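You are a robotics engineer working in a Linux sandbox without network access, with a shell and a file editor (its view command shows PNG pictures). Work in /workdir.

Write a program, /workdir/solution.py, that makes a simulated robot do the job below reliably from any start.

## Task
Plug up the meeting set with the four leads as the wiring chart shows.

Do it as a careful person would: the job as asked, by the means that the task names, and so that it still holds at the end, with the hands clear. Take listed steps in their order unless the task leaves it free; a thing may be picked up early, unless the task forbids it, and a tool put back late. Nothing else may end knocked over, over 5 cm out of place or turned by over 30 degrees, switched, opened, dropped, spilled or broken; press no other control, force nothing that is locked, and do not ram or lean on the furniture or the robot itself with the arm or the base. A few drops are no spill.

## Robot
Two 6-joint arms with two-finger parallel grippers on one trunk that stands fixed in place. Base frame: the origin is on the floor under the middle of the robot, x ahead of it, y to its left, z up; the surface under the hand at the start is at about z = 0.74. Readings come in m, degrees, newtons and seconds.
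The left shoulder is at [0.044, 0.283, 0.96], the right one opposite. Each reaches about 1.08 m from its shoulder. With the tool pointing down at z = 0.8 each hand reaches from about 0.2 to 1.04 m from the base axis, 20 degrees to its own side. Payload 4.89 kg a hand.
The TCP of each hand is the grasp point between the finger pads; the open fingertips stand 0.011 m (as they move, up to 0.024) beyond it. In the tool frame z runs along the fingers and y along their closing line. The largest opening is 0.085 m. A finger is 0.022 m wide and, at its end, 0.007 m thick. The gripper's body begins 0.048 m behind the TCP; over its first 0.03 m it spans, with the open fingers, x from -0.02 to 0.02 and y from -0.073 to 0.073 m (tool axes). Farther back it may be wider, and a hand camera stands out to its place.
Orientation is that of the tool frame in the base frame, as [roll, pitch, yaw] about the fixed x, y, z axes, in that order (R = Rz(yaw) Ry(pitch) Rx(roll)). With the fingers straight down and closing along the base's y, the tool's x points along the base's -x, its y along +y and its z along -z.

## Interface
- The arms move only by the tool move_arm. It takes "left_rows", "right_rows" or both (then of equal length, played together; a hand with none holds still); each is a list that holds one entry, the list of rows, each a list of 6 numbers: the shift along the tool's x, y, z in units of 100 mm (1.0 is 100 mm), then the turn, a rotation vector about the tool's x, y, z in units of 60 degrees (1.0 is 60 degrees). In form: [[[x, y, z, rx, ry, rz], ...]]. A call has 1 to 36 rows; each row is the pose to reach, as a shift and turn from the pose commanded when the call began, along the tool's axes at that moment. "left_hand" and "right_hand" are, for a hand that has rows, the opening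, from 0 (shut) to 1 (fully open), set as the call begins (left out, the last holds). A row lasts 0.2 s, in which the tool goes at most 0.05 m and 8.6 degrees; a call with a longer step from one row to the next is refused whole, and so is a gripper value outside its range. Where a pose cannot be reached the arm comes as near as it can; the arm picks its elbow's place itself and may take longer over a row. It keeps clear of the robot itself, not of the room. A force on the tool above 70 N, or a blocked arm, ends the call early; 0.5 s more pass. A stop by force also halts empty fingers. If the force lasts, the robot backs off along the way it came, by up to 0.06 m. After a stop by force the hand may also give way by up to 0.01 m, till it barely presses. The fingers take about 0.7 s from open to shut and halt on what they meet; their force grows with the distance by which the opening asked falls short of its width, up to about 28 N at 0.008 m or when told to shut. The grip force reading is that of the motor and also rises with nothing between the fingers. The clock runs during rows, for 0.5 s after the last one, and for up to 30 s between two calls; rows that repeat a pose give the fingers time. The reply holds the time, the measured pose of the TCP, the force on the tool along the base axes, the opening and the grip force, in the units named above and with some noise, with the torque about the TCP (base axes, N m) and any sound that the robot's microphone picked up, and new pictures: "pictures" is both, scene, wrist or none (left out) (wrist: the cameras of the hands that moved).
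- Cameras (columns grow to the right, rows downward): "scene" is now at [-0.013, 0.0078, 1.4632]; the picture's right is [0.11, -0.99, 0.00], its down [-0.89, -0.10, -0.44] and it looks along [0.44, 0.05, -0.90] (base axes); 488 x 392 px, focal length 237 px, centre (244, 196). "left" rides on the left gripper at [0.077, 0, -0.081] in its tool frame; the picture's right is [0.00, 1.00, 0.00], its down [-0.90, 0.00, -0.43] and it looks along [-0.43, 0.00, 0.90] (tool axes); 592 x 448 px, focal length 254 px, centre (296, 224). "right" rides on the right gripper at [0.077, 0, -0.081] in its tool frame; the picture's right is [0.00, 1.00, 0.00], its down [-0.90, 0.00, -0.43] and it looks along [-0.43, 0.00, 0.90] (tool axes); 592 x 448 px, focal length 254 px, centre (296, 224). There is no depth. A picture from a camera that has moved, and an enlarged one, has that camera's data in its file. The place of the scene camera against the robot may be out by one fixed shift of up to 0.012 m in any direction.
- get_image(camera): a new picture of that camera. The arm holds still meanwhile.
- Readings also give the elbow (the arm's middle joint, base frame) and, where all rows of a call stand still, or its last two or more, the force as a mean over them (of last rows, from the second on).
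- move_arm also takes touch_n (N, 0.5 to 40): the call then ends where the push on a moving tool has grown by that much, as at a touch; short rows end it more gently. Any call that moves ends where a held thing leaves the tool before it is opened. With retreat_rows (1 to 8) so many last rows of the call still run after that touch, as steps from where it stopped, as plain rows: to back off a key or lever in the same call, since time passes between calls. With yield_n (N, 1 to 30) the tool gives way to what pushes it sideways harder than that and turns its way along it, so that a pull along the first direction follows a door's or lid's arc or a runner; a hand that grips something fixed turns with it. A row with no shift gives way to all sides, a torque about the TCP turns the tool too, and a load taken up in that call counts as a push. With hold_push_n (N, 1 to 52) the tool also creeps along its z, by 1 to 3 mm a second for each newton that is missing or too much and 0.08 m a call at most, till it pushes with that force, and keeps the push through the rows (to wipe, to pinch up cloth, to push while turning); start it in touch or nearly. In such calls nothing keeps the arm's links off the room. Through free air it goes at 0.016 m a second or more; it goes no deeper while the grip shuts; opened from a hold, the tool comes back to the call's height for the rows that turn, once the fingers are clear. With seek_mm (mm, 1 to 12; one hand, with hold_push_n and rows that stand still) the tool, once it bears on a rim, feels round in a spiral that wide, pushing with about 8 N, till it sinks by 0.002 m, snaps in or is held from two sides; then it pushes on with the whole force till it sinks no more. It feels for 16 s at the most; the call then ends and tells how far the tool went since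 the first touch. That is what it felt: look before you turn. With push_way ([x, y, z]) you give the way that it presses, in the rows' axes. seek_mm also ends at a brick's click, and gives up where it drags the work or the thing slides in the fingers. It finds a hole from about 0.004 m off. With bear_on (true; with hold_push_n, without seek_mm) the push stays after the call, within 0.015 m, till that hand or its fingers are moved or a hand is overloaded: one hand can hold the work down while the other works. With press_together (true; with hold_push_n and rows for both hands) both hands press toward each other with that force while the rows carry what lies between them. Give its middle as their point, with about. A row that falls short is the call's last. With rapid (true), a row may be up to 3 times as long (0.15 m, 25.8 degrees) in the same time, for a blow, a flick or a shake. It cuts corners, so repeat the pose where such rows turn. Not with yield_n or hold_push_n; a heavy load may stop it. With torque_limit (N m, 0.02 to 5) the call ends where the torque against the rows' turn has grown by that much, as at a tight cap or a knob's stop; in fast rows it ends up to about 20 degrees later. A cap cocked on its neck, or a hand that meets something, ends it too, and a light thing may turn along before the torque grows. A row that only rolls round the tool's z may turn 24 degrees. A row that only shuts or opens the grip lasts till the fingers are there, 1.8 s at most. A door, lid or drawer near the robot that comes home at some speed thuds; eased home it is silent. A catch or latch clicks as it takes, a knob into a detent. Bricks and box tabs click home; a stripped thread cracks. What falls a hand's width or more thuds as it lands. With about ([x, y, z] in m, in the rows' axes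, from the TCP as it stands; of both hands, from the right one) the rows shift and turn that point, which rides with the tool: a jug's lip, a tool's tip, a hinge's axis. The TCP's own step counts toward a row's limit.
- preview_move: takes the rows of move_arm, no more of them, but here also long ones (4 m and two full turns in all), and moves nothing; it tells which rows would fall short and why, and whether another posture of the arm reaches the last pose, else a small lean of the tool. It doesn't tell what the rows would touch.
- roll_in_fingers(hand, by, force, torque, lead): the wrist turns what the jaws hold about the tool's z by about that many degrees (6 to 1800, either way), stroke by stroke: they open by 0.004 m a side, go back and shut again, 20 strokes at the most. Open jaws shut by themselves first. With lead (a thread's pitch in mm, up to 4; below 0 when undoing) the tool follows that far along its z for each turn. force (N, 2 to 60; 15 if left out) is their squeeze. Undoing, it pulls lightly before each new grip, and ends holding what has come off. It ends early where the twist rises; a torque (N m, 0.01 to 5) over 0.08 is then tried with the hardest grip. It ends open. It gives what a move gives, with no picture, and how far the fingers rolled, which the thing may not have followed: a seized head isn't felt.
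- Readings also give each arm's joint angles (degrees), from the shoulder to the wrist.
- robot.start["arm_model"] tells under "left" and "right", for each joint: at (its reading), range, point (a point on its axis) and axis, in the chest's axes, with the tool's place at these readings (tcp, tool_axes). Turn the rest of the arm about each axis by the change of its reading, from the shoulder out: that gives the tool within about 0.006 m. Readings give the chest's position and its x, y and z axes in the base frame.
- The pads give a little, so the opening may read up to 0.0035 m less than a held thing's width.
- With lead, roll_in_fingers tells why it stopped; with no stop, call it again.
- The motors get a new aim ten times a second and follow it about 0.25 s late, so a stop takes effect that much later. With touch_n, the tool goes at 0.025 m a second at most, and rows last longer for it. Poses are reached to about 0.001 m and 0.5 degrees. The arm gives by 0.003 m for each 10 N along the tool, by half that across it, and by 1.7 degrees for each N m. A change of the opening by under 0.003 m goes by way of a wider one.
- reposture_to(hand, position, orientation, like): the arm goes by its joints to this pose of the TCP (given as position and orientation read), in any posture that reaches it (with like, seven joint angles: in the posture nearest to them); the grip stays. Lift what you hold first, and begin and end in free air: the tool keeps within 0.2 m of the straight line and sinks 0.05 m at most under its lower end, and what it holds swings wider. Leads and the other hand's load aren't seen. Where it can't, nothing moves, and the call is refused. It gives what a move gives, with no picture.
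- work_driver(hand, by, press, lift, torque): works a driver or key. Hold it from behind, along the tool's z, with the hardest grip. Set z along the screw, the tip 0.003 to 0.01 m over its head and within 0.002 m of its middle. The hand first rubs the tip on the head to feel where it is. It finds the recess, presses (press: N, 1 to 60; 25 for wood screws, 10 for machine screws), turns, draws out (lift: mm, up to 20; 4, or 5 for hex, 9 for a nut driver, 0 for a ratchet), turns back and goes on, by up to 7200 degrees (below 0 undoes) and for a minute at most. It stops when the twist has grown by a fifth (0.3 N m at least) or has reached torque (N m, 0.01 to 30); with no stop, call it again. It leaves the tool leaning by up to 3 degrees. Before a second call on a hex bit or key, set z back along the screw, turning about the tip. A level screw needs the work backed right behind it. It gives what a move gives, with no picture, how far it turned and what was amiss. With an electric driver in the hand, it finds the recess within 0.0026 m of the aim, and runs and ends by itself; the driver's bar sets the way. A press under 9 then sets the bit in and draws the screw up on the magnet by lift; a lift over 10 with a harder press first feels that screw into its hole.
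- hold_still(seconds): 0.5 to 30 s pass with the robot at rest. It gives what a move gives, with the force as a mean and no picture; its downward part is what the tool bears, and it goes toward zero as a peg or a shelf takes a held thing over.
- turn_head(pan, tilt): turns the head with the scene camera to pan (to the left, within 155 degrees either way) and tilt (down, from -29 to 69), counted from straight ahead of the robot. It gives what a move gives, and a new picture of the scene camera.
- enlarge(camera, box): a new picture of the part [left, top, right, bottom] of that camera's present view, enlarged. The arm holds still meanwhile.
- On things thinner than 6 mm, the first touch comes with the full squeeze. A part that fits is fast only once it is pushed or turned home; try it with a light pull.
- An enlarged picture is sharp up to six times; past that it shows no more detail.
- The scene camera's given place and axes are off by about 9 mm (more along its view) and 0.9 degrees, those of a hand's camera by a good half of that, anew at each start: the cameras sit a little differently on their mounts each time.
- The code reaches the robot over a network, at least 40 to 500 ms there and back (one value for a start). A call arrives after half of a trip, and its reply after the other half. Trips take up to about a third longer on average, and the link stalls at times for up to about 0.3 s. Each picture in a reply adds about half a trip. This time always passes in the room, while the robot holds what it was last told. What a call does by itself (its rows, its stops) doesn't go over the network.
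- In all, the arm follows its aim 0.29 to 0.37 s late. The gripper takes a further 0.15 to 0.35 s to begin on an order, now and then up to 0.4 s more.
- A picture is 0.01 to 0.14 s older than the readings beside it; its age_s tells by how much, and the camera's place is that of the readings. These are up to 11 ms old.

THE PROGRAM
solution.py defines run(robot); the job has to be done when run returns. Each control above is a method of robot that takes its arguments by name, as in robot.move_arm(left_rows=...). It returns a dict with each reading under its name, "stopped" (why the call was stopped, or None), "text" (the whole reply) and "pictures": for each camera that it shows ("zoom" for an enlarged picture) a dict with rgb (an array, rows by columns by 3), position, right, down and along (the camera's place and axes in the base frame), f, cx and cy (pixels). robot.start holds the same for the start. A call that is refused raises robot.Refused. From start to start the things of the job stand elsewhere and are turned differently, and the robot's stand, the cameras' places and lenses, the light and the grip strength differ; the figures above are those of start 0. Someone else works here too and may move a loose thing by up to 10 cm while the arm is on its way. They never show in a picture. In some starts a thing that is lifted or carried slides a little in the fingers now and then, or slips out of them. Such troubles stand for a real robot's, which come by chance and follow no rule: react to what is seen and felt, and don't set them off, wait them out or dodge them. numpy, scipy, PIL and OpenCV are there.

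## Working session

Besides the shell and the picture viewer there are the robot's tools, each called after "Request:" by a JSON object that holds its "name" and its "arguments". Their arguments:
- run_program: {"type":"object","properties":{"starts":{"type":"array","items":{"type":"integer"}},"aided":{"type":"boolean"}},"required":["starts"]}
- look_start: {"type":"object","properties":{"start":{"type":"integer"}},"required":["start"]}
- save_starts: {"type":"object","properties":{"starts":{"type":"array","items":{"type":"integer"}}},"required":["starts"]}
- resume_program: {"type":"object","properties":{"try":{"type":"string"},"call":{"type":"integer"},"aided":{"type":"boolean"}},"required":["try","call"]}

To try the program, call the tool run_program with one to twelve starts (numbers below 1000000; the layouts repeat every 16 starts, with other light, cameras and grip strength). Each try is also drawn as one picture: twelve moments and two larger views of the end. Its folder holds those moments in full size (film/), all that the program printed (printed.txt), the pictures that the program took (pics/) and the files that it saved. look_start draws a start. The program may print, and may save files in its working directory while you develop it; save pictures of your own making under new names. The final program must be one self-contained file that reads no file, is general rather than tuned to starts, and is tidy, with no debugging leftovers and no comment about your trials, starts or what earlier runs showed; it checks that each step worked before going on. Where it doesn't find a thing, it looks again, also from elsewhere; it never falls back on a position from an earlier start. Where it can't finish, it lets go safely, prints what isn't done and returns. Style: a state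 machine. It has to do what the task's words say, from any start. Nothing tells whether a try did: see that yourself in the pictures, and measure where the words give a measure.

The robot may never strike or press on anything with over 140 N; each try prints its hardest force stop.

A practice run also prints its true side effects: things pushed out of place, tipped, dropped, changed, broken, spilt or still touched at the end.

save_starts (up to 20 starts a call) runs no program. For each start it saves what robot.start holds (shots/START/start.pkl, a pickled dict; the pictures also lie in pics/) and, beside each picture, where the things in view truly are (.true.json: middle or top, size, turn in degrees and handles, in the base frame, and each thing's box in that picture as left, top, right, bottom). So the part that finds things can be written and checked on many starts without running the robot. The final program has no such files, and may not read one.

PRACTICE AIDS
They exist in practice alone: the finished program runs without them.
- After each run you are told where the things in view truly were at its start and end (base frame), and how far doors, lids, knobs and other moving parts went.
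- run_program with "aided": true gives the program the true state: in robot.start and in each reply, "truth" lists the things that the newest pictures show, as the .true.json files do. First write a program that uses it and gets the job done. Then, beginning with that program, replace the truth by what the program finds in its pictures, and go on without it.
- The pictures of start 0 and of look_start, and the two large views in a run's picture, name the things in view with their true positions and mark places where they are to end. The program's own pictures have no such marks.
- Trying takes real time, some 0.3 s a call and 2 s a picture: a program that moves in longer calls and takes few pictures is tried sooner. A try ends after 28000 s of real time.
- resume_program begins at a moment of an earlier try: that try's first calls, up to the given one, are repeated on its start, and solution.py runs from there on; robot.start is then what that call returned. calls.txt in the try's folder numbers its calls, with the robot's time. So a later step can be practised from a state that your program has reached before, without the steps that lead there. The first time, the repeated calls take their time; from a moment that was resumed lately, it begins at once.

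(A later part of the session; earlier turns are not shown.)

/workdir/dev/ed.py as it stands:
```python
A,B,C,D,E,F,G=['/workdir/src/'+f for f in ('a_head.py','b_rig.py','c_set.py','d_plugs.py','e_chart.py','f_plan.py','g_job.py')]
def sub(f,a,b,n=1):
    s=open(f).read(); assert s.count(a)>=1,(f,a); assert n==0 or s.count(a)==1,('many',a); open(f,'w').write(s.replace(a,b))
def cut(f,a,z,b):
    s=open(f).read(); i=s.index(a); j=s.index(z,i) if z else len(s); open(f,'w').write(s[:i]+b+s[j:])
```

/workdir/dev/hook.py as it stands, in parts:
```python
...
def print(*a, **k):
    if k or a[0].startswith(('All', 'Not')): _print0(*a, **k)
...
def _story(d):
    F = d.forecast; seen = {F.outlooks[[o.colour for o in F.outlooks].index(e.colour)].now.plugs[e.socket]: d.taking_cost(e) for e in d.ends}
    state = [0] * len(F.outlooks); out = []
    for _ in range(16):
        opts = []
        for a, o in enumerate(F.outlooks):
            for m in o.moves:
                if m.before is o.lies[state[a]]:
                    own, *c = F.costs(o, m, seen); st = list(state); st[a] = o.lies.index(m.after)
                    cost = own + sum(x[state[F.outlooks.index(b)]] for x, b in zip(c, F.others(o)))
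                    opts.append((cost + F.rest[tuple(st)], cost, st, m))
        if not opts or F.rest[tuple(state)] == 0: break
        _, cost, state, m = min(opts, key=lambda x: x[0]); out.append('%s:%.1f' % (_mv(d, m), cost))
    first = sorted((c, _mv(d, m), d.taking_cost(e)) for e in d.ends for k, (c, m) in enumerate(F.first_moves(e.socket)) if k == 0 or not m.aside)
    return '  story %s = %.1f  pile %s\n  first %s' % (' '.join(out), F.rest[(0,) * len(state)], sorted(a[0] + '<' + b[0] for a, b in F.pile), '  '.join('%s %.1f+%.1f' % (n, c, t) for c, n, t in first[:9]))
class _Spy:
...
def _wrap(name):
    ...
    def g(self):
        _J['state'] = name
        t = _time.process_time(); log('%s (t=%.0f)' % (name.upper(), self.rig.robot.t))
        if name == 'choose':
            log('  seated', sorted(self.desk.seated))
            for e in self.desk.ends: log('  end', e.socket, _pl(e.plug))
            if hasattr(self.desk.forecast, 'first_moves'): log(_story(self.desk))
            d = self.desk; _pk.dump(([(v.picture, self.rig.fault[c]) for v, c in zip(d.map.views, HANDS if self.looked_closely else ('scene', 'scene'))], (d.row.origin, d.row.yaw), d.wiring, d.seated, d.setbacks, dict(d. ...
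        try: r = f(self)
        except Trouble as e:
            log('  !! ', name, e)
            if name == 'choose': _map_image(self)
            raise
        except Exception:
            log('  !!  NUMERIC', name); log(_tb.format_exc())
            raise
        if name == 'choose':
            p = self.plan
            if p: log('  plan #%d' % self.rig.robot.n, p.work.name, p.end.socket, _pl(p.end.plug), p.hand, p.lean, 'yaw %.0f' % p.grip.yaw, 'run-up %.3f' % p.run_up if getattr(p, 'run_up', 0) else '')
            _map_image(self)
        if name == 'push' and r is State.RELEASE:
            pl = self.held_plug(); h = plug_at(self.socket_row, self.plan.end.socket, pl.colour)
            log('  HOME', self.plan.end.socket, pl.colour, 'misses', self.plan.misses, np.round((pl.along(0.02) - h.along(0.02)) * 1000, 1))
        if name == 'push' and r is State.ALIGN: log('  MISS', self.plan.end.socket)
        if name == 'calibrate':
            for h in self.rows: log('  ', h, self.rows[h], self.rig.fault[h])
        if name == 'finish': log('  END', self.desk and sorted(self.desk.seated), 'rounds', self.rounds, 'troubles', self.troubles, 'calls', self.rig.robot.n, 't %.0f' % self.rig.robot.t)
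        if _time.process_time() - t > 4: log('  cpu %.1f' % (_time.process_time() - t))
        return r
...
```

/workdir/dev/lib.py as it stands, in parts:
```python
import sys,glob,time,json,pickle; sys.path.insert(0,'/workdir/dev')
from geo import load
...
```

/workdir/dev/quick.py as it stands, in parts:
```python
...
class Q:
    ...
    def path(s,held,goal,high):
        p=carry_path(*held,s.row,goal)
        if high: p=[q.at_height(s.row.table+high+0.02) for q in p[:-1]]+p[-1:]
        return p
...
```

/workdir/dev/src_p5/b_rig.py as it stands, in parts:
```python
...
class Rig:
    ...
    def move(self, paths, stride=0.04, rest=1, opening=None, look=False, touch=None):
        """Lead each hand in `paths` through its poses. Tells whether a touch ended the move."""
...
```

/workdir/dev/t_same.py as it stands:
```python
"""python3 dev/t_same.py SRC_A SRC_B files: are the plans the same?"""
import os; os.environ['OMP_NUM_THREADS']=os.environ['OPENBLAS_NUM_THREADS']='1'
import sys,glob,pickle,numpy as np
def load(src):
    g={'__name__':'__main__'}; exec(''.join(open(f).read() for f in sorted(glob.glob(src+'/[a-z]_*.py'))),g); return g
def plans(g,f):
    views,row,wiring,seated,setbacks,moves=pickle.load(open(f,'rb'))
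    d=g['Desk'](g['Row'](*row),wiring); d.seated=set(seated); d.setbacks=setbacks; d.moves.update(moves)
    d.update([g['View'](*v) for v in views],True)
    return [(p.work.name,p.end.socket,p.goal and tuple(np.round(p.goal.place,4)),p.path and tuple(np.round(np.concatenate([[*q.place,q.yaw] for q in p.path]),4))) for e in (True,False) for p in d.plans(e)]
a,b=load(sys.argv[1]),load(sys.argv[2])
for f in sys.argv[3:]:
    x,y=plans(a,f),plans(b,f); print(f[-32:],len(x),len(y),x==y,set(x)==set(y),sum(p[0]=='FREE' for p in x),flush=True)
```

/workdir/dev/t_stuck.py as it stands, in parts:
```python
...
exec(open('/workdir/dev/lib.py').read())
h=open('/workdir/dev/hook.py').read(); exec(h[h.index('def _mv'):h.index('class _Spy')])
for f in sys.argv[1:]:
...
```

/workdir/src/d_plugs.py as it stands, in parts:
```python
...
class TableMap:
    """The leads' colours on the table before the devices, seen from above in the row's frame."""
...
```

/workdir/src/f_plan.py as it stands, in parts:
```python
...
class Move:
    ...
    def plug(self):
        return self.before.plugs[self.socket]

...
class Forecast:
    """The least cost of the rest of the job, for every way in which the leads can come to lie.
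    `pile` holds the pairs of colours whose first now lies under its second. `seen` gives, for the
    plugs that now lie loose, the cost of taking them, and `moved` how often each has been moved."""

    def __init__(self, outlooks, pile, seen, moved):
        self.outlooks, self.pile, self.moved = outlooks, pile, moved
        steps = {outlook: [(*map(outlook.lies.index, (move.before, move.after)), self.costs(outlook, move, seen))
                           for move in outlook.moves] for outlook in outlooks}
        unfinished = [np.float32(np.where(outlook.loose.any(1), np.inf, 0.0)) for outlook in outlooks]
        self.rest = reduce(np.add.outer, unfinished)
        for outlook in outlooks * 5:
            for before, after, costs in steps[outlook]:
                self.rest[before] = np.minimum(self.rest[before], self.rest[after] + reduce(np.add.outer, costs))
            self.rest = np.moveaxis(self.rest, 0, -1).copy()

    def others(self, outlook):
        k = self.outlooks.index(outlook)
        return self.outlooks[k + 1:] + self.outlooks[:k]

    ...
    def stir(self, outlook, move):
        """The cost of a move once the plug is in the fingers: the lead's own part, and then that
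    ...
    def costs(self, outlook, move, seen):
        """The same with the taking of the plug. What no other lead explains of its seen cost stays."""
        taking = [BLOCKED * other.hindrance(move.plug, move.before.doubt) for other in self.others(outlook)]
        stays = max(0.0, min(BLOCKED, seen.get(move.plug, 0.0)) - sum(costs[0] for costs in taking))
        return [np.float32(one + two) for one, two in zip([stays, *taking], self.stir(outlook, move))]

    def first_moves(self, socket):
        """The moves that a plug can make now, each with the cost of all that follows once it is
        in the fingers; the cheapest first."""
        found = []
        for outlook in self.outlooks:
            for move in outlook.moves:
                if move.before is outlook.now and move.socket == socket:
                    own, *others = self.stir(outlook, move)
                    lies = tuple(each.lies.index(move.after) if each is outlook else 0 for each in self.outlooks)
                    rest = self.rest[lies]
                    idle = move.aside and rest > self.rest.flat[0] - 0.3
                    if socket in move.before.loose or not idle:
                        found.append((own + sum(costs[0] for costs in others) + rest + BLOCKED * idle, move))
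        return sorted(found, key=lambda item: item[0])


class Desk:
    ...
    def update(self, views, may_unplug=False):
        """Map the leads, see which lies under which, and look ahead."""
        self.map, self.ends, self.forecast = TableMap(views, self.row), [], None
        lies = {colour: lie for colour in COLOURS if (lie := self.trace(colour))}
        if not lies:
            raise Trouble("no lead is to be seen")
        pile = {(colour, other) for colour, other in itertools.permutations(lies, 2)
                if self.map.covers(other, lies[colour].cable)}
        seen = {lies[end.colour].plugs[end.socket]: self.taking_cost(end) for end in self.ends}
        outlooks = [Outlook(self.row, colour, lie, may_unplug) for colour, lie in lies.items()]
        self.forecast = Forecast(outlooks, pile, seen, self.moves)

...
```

```bash
cd /workdir && python3 - <<'E'
import sys; sys.path.insert(0,'/workdir/dev')
from ed import *
sub(F,'''    plugs that now lie loose, the cost of taking them, and `moved` how often each has been moved."""
''','''    plugs that now lie loose, the cost of taking them, and `moved` how often each has been moved."""
    UNIT = 0.01                # the table of costs has an axis for each lead; whole units keep it small
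''')
sub(F,'''        unfinished = [np.float32(np.where(outlook.loose.any(1), np.inf, 0.0)) for outlook in outlooks]
        self.rest = reduce(np.add.outer, unfinished)
''','''        self.rest = reduce(np.maximum.outer, [np.int16(15000 * outlook.loose.any(1)) for outlook in outlooks])
''')
sub(F,'''        return [np.float32(one + two) for one, two in zip([stays, *taking], self.stir(outlook, move))]
''','''        parts = zip([stays, *taking], self.stir(outlook, move))
        return [np.int16(np.round((one + two) / self.UNIT)) for one, two in parts]
''')
sub(F,'''"""The same with the taking of the plug. What no other lead explains of its seen cost stays."""''','''"""The same in units, with the taking of the plug. What no other lead explains of its seen cost stays."""''')
sub(F,'''                    rest = self.rest[lies]
                    idle = move.aside and rest > self.rest.flat[0] - 0.3
''','''                    rest = self.UNIT * self.rest[lies]
                    idle = move.aside and rest > self.UNIT * self.rest.flat[0] - 0.3
''')
sub(F,'''        self.map, self.ends, self.forecast = TableMap(views, self.row), [], None
''','''        self.map, self.ends, self.forecast = None, [], None
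        self.map = TableMap(views, self.row)
''')
p='/workdir/dev/hook.py'
sub(p,"cost = own + sum(x[state[F.outlooks.index(b)]] for x, b in zip(c, F.others(o)))","cost = U * (int(own) + sum(int(x[state[F.outlooks.index(b)]]) for x, b in zip(c, F.others(o))))")
sub(p,"opts.append((cost + F.rest[tuple(st)], cost, st, m))","opts.append((cost + U * F.rest[tuple(st)], cost, st, m))")
sub(p,"(' '.join(out), F.rest[(0,) * len(state)],","(' '.join(out), U * F.rest[(0,) * len(state)],")
sub(p,"    state = [0] * len(F.outlooks); out = []","    state = [0] * len(F.outlooks); out = []; U = F.UNIT")
sub(p,"'t %.0f' % self.rig.robot.t)","'t %.0f' % self.rig.robot.t, 'MB %.0f' % (__import__('resource').getrusage(0).ru_maxrss / 1024))")
E
python3 dev/t_mem.py src runs/034_start78/desk*.pkl | tail -13;  python3 dev/t_mem.py src dev/first/L[189].pkl | tail -3
cat > dev/t_top.py <<'E'
exec(open('/workdir/dev/t_same.py').read().split("a,b=load")[0])
a,b=load(sys.argv[1]),load(sys.argv[2])
for f in sys.argv[3:]:
    x,y=plans(a,f),plans(b,f); print(f[-32:],len(x),len(y),[p==q for p,q in zip(x[:3],y[:3])],flush=True)
E
python3 dev/t_top.py dev/src_p5 src dev/first/L[0189].pkl $(ls runs/032_start68/desk*.pkl | sed -n '1p;5p;8p;10p;13p;15p')
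```

```text
034_start78/desk0022.pkl (392, 488, 3) (54, 53, 57, 55) 6.1+0.0s rss 181 peak 190
034_start78/desk0040.pkl (392, 488, 3) (13, 53, 57, 50) 4.2+0.0s rss 159 peak 190
034_start78/desk0059.pkl (392, 488, 3) (1, 53, 53, 50) 3.7+0.0s rss 164 peak 190
034_start78/desk0077.pkl (392, 488, 3) (1, 53, 57, 13) 3.0+0.0s rss 164 peak 190
034_start78/desk0094.pkl (392, 488, 3) (1, 53, 56, 12) 3.0+0.0s rss 170 peak 190
034_start78/desk0111.pkl (392, 488, 3) (1, 53, 52, 12) 2.5+0.0s rss 171 peak 190
034_start78/desk0129.pkl (392, 488, 3) (1, 53, 14, 12) 2.0+0.0s rss 171 peak 190
034_start78/desk0147.pkl (392, 488, 3) (1, 53, 1, 12) 1.7+0.0s rss 175 peak 190
034_start78/desk0159.pkl (448, 592, 3) (26, 53, 28, 28) 2.4+0.4s rss 176 peak 190
034_start78/desk0181.pkl (392, 488, 3) (1, 53, 1, 1) 1.7+0.0s rss 176 peak 190
034_start78/desk0199.pkl (392, 488, 3) (1, 14, 1, 1) 1.6+0.0s rss 181 peak 190
034_start78/desk0211.pkl (448, 592, 3) (26, 34, 28, 26) 3.0+0.4s rss 181 peak 190
034_start78/desk0222.pkl (392, 488, 3) (1, 14, 1, 1) 1.5+0.0s rss 181 peak 190
dev/first/L1.pkl (392, 488, 3) (57, 53, 57, 57) 4.7+0.0s rss 183 peak 190
dev/first/L8.pkl (392, 488, 3) (56, 48, 58, 61) 4.3+0.0s rss 185 peak 190
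dev/first/L9.pkl (392, 488, 3) (58, 49, 56, 58) 5.0+0.0s rss 199 peak 199
dev/first/L0.pkl 1183 1183 [True, True, True]
dev/first/L1.pkl 1720 1720 [True, True, True]
dev/first/L8.pkl 1132 1132 [True, True, True]
dev/first/L9.pkl 1591 1591 [True, True, True]
runs/032_start68/desk0022.pkl 1609 1609 [True, True, True]
runs/032_start68/desk0097.pkl 965 965 [True, True, True]
runs/032_start68/desk0147.pkl 672 672 [True, True, True]
runs/032_start68/desk0172.pkl 458 458 [True, True, True]
runs/032_start68/desk0215.pkl 395 395 [True, True, True]
runs/032_start68/desk0245.pkl 321 323 [True, True, True]
```

```bash
cd /workdir && for d in 034_start71 034_start77 033_start67; do echo "== $d"; grep -B8 -A9 "MISS" runs/$d/log.txt | grep -v -E "enlarge|^--" | cut -c1-170; done | head -90
```

```text
== 034_start71
ALIGN (t=415)
      fit blue [-46.3 276.6  -0.5] [ 0.3 -0.4 -0.2] share 0.99  change [ 0.7  0.1 -0.2] [-0.2 -0.3 -0. ]
      socket (array([ 0. ,  0.5, -0.3]), array([11.4,  8.9]))
PUSH (t=415)
    #145 t418.4 l n3 [-45.8 275.2  21.9] [-180.0, 14.6, 179.8] F[-0.3 -0.5  0.1] w14.7 g41 
    #146 t421.6 l n13 [-33.7 275.2  21.9] [-180.0, 14.5, 179.8] F[ 1.  -0.7  2.1] w15.0 g41 touch_n=20.00 | touch
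    #147 t424.3 l n5 [-58.2 276.5  21.6] [180.0, 15.0, 179.8] F[-0.1  0.1 -0.4] w15.0 g41 
  MISS 0
ALIGN (t=424)
      fit blue [-46.9 276.   -1.4] [-0.2 -1.1 -0.3] share 0.99  change [ 0.4  0.  -0.2] [-0.1 -0.8  0. ]
      socket (array([-0. ,  0.1, -0. ]), array([12.5,  8.8]))
PUSH (t=424)
    #149 t428.2 l n3 [-44.7 275.1  25.7] [179.4, 13.8, -179.8] F[ 0.  -0.4 -0.3] w15.0 g41 
    #150 t430.1 l n2 [-45.5 274.2  24.7] [179.9, 13.8, 179.8] F[-0.5 -0.4  0.7] w15.0 g40 
    #151 t433.3 l n13 [-36.3 273.3  24.3] [179.9, 13.1, 179.5] F[-4.3 -0.3 -0.9] w15.0 g41 touch_n=20.00 | touch
    #152 t435.9 l n5 [-58.4 275.5  25.1] [179.5, 14.8, 179.9] F[-0.4 -0.2 -0.1] w15.0 g41 
  MISS 0
ALIGN (t=436)
      fit blue [-46.7 275.1   2.2] [ 0.  -1.   0.2] share 0.99  change [ 0.4 -0.1  0.1] [-0.1 -0.1 -0. ]
      socket (array([-0. , -0.1,  0.1]), array([12.9,  9. ]))
PUSH (t=436)
    #154 t439.9 l n3 [-45.5 274.2  20.7] [179.9, 13.9, 180.0] F[ 0.3 -0.5  0.3] w15.0 g40 
    #155 t443.9 l n13 [-23.7 274.5  22.2] [179.8, 13.6, -179.9] F[-2.7  0.7  1.7] w15.0 g40 touch_n=20.00 | heard: snap | touch
  HOME 0 blue misses 2 [ 2.1 -0.3  0.9]
RELEASE (t=444)
== 034_start77
      fit red [-45.5 -25.1   0.4] [-0.2 -1.3 -0.5] share 1.00  change [-0.6  0.2  0.8] [-0.5 -1.4 -0.1]
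      socket (array([-0. ,  0. ,  0.1]), array([13.4,  5.6]))
PUSH (t=433)
    #132 t437.2 r n3 [-38.6 -23.7  20.8] [179.6, 13.9, -179.9] F[-0.5  0.7 -0.1] w16.8 g37 
    #133 t439.2 r n2 [-38.8 -24.5  22.5] [179.6, 13.9, -179.9] F[-0.7 -0.5  0.2] w16.8 g37 
    #134 t442.2 r n11 [-30.7 -22.   22.3] [179.7, 13.2, -179.7] F[-3.4  0.3 -0.3] w16.8 g37 touch_n=20.00 | touch
    #135 t444.8 r n5 [-51.3 -25.8  23.3] [179.2, 14.2, 179.8] F[-0.2  0.2 -0.2] w16.8 g37 
  MISS 4
ALIGN (t=445)
      fit red [-44.2 -24.9   1.4] [-0.1 -0.2  0.2] share 1.00  change [-0.2 -0.1 -0.1] [-0.1  0.2 -0.1]
      socket (array([-0. , -0.1,  0.1]), array([13.4,  5.6]))
PUSH (t=445)
    #137 t448.7 r n3 [-38.4 -25.   23. ] [179.2, 14.2, 179.8] F[ 0.1 -0.2  0.2] w16.8 g37 
    #138 t450.6 r n2 [-38.3 -23.9  24. ] [179.7, 13.7, 179.9] F[ 0.3 -0.8 -0.3] w16.8 g37 
    #139 t454.2 r n11 [-22.1 -23.9  23.1] [-179.8, 13.1, 179.9] F[-1.3 -2.8 -0.4] w16.8 g37 touch_n=20.00 | heard: snap | touch
  HOME 4 red misses 1 [ 0.1  0.1 -1.3]
== 033_start67
      fit blue [-49.3 273.9  -1.9] [0.2 0.  0.5] share 1.00  change [ 0.4 -0.1 -0.6] [ 0.4 -0.5  0.5]
      socket (array([-0. , -0.1, -0.4]), array([13.,  9.]))
PUSH (t=404)
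    #201 t405.3 l n3 [-41.8 276.8  21.3] [-179.7, 14.7, 179.8] F[ 0.2 -0.3 -1.4] w15.2 g20 
    #202 t406.4 l n2 [-42.7 274.7  21.3] [-179.7, 14.7, 179.4] F[-0.2 -0.3  0.5] w15.2 g20 
    #203 t408.6 l n13 [-34.5 273.5  20.7] [-179.8, 14.4, 179.2] F[-2.1  0.5 -1.1] w15.2 g20 touch_n=20.00 | touch
    #204 t410.4 l n5 [-52.9 275.6  21.5] [-179.3, 15.1, 179.9] F[0.1 0.2 0. ] w15.2 g19 
  MISS 0
ALIGN (t=410)
      fit blue [-44.  275.4  -0.3] [-0.3 -0.7 -0.4] share 1.00  change [0.1 0.2 0.3] [-0.1 -0.4 -0.5]
      socket (array([ 0. ,  0.3, -0.4]), array([13.2,  9. ]))
PUSH (t=410)
    #206 t412.2 l n3 [-43.  275.5  22.2] [-179.8, 14.6, 179.7] F[-0.5 -0.1 -0.4] w15.2 g21 
    #207 t413.4 l n2 [-42.9 274.8  23.2] [-179.8, 14.1, -179.7] F[-0.2  0.1 -0.4] w14.7 g20 
    #208 t416.5 l n13 [-20.7 275.2  21.8] [-179.8, 13.4, -179.7] F[-0.8 -0.6 -1.1] w14.7 g20 touch_n=20.00 | heard: snap | touch
  HOME 0 blue misses 1 [ 1.4  0.1 -1.8]
```

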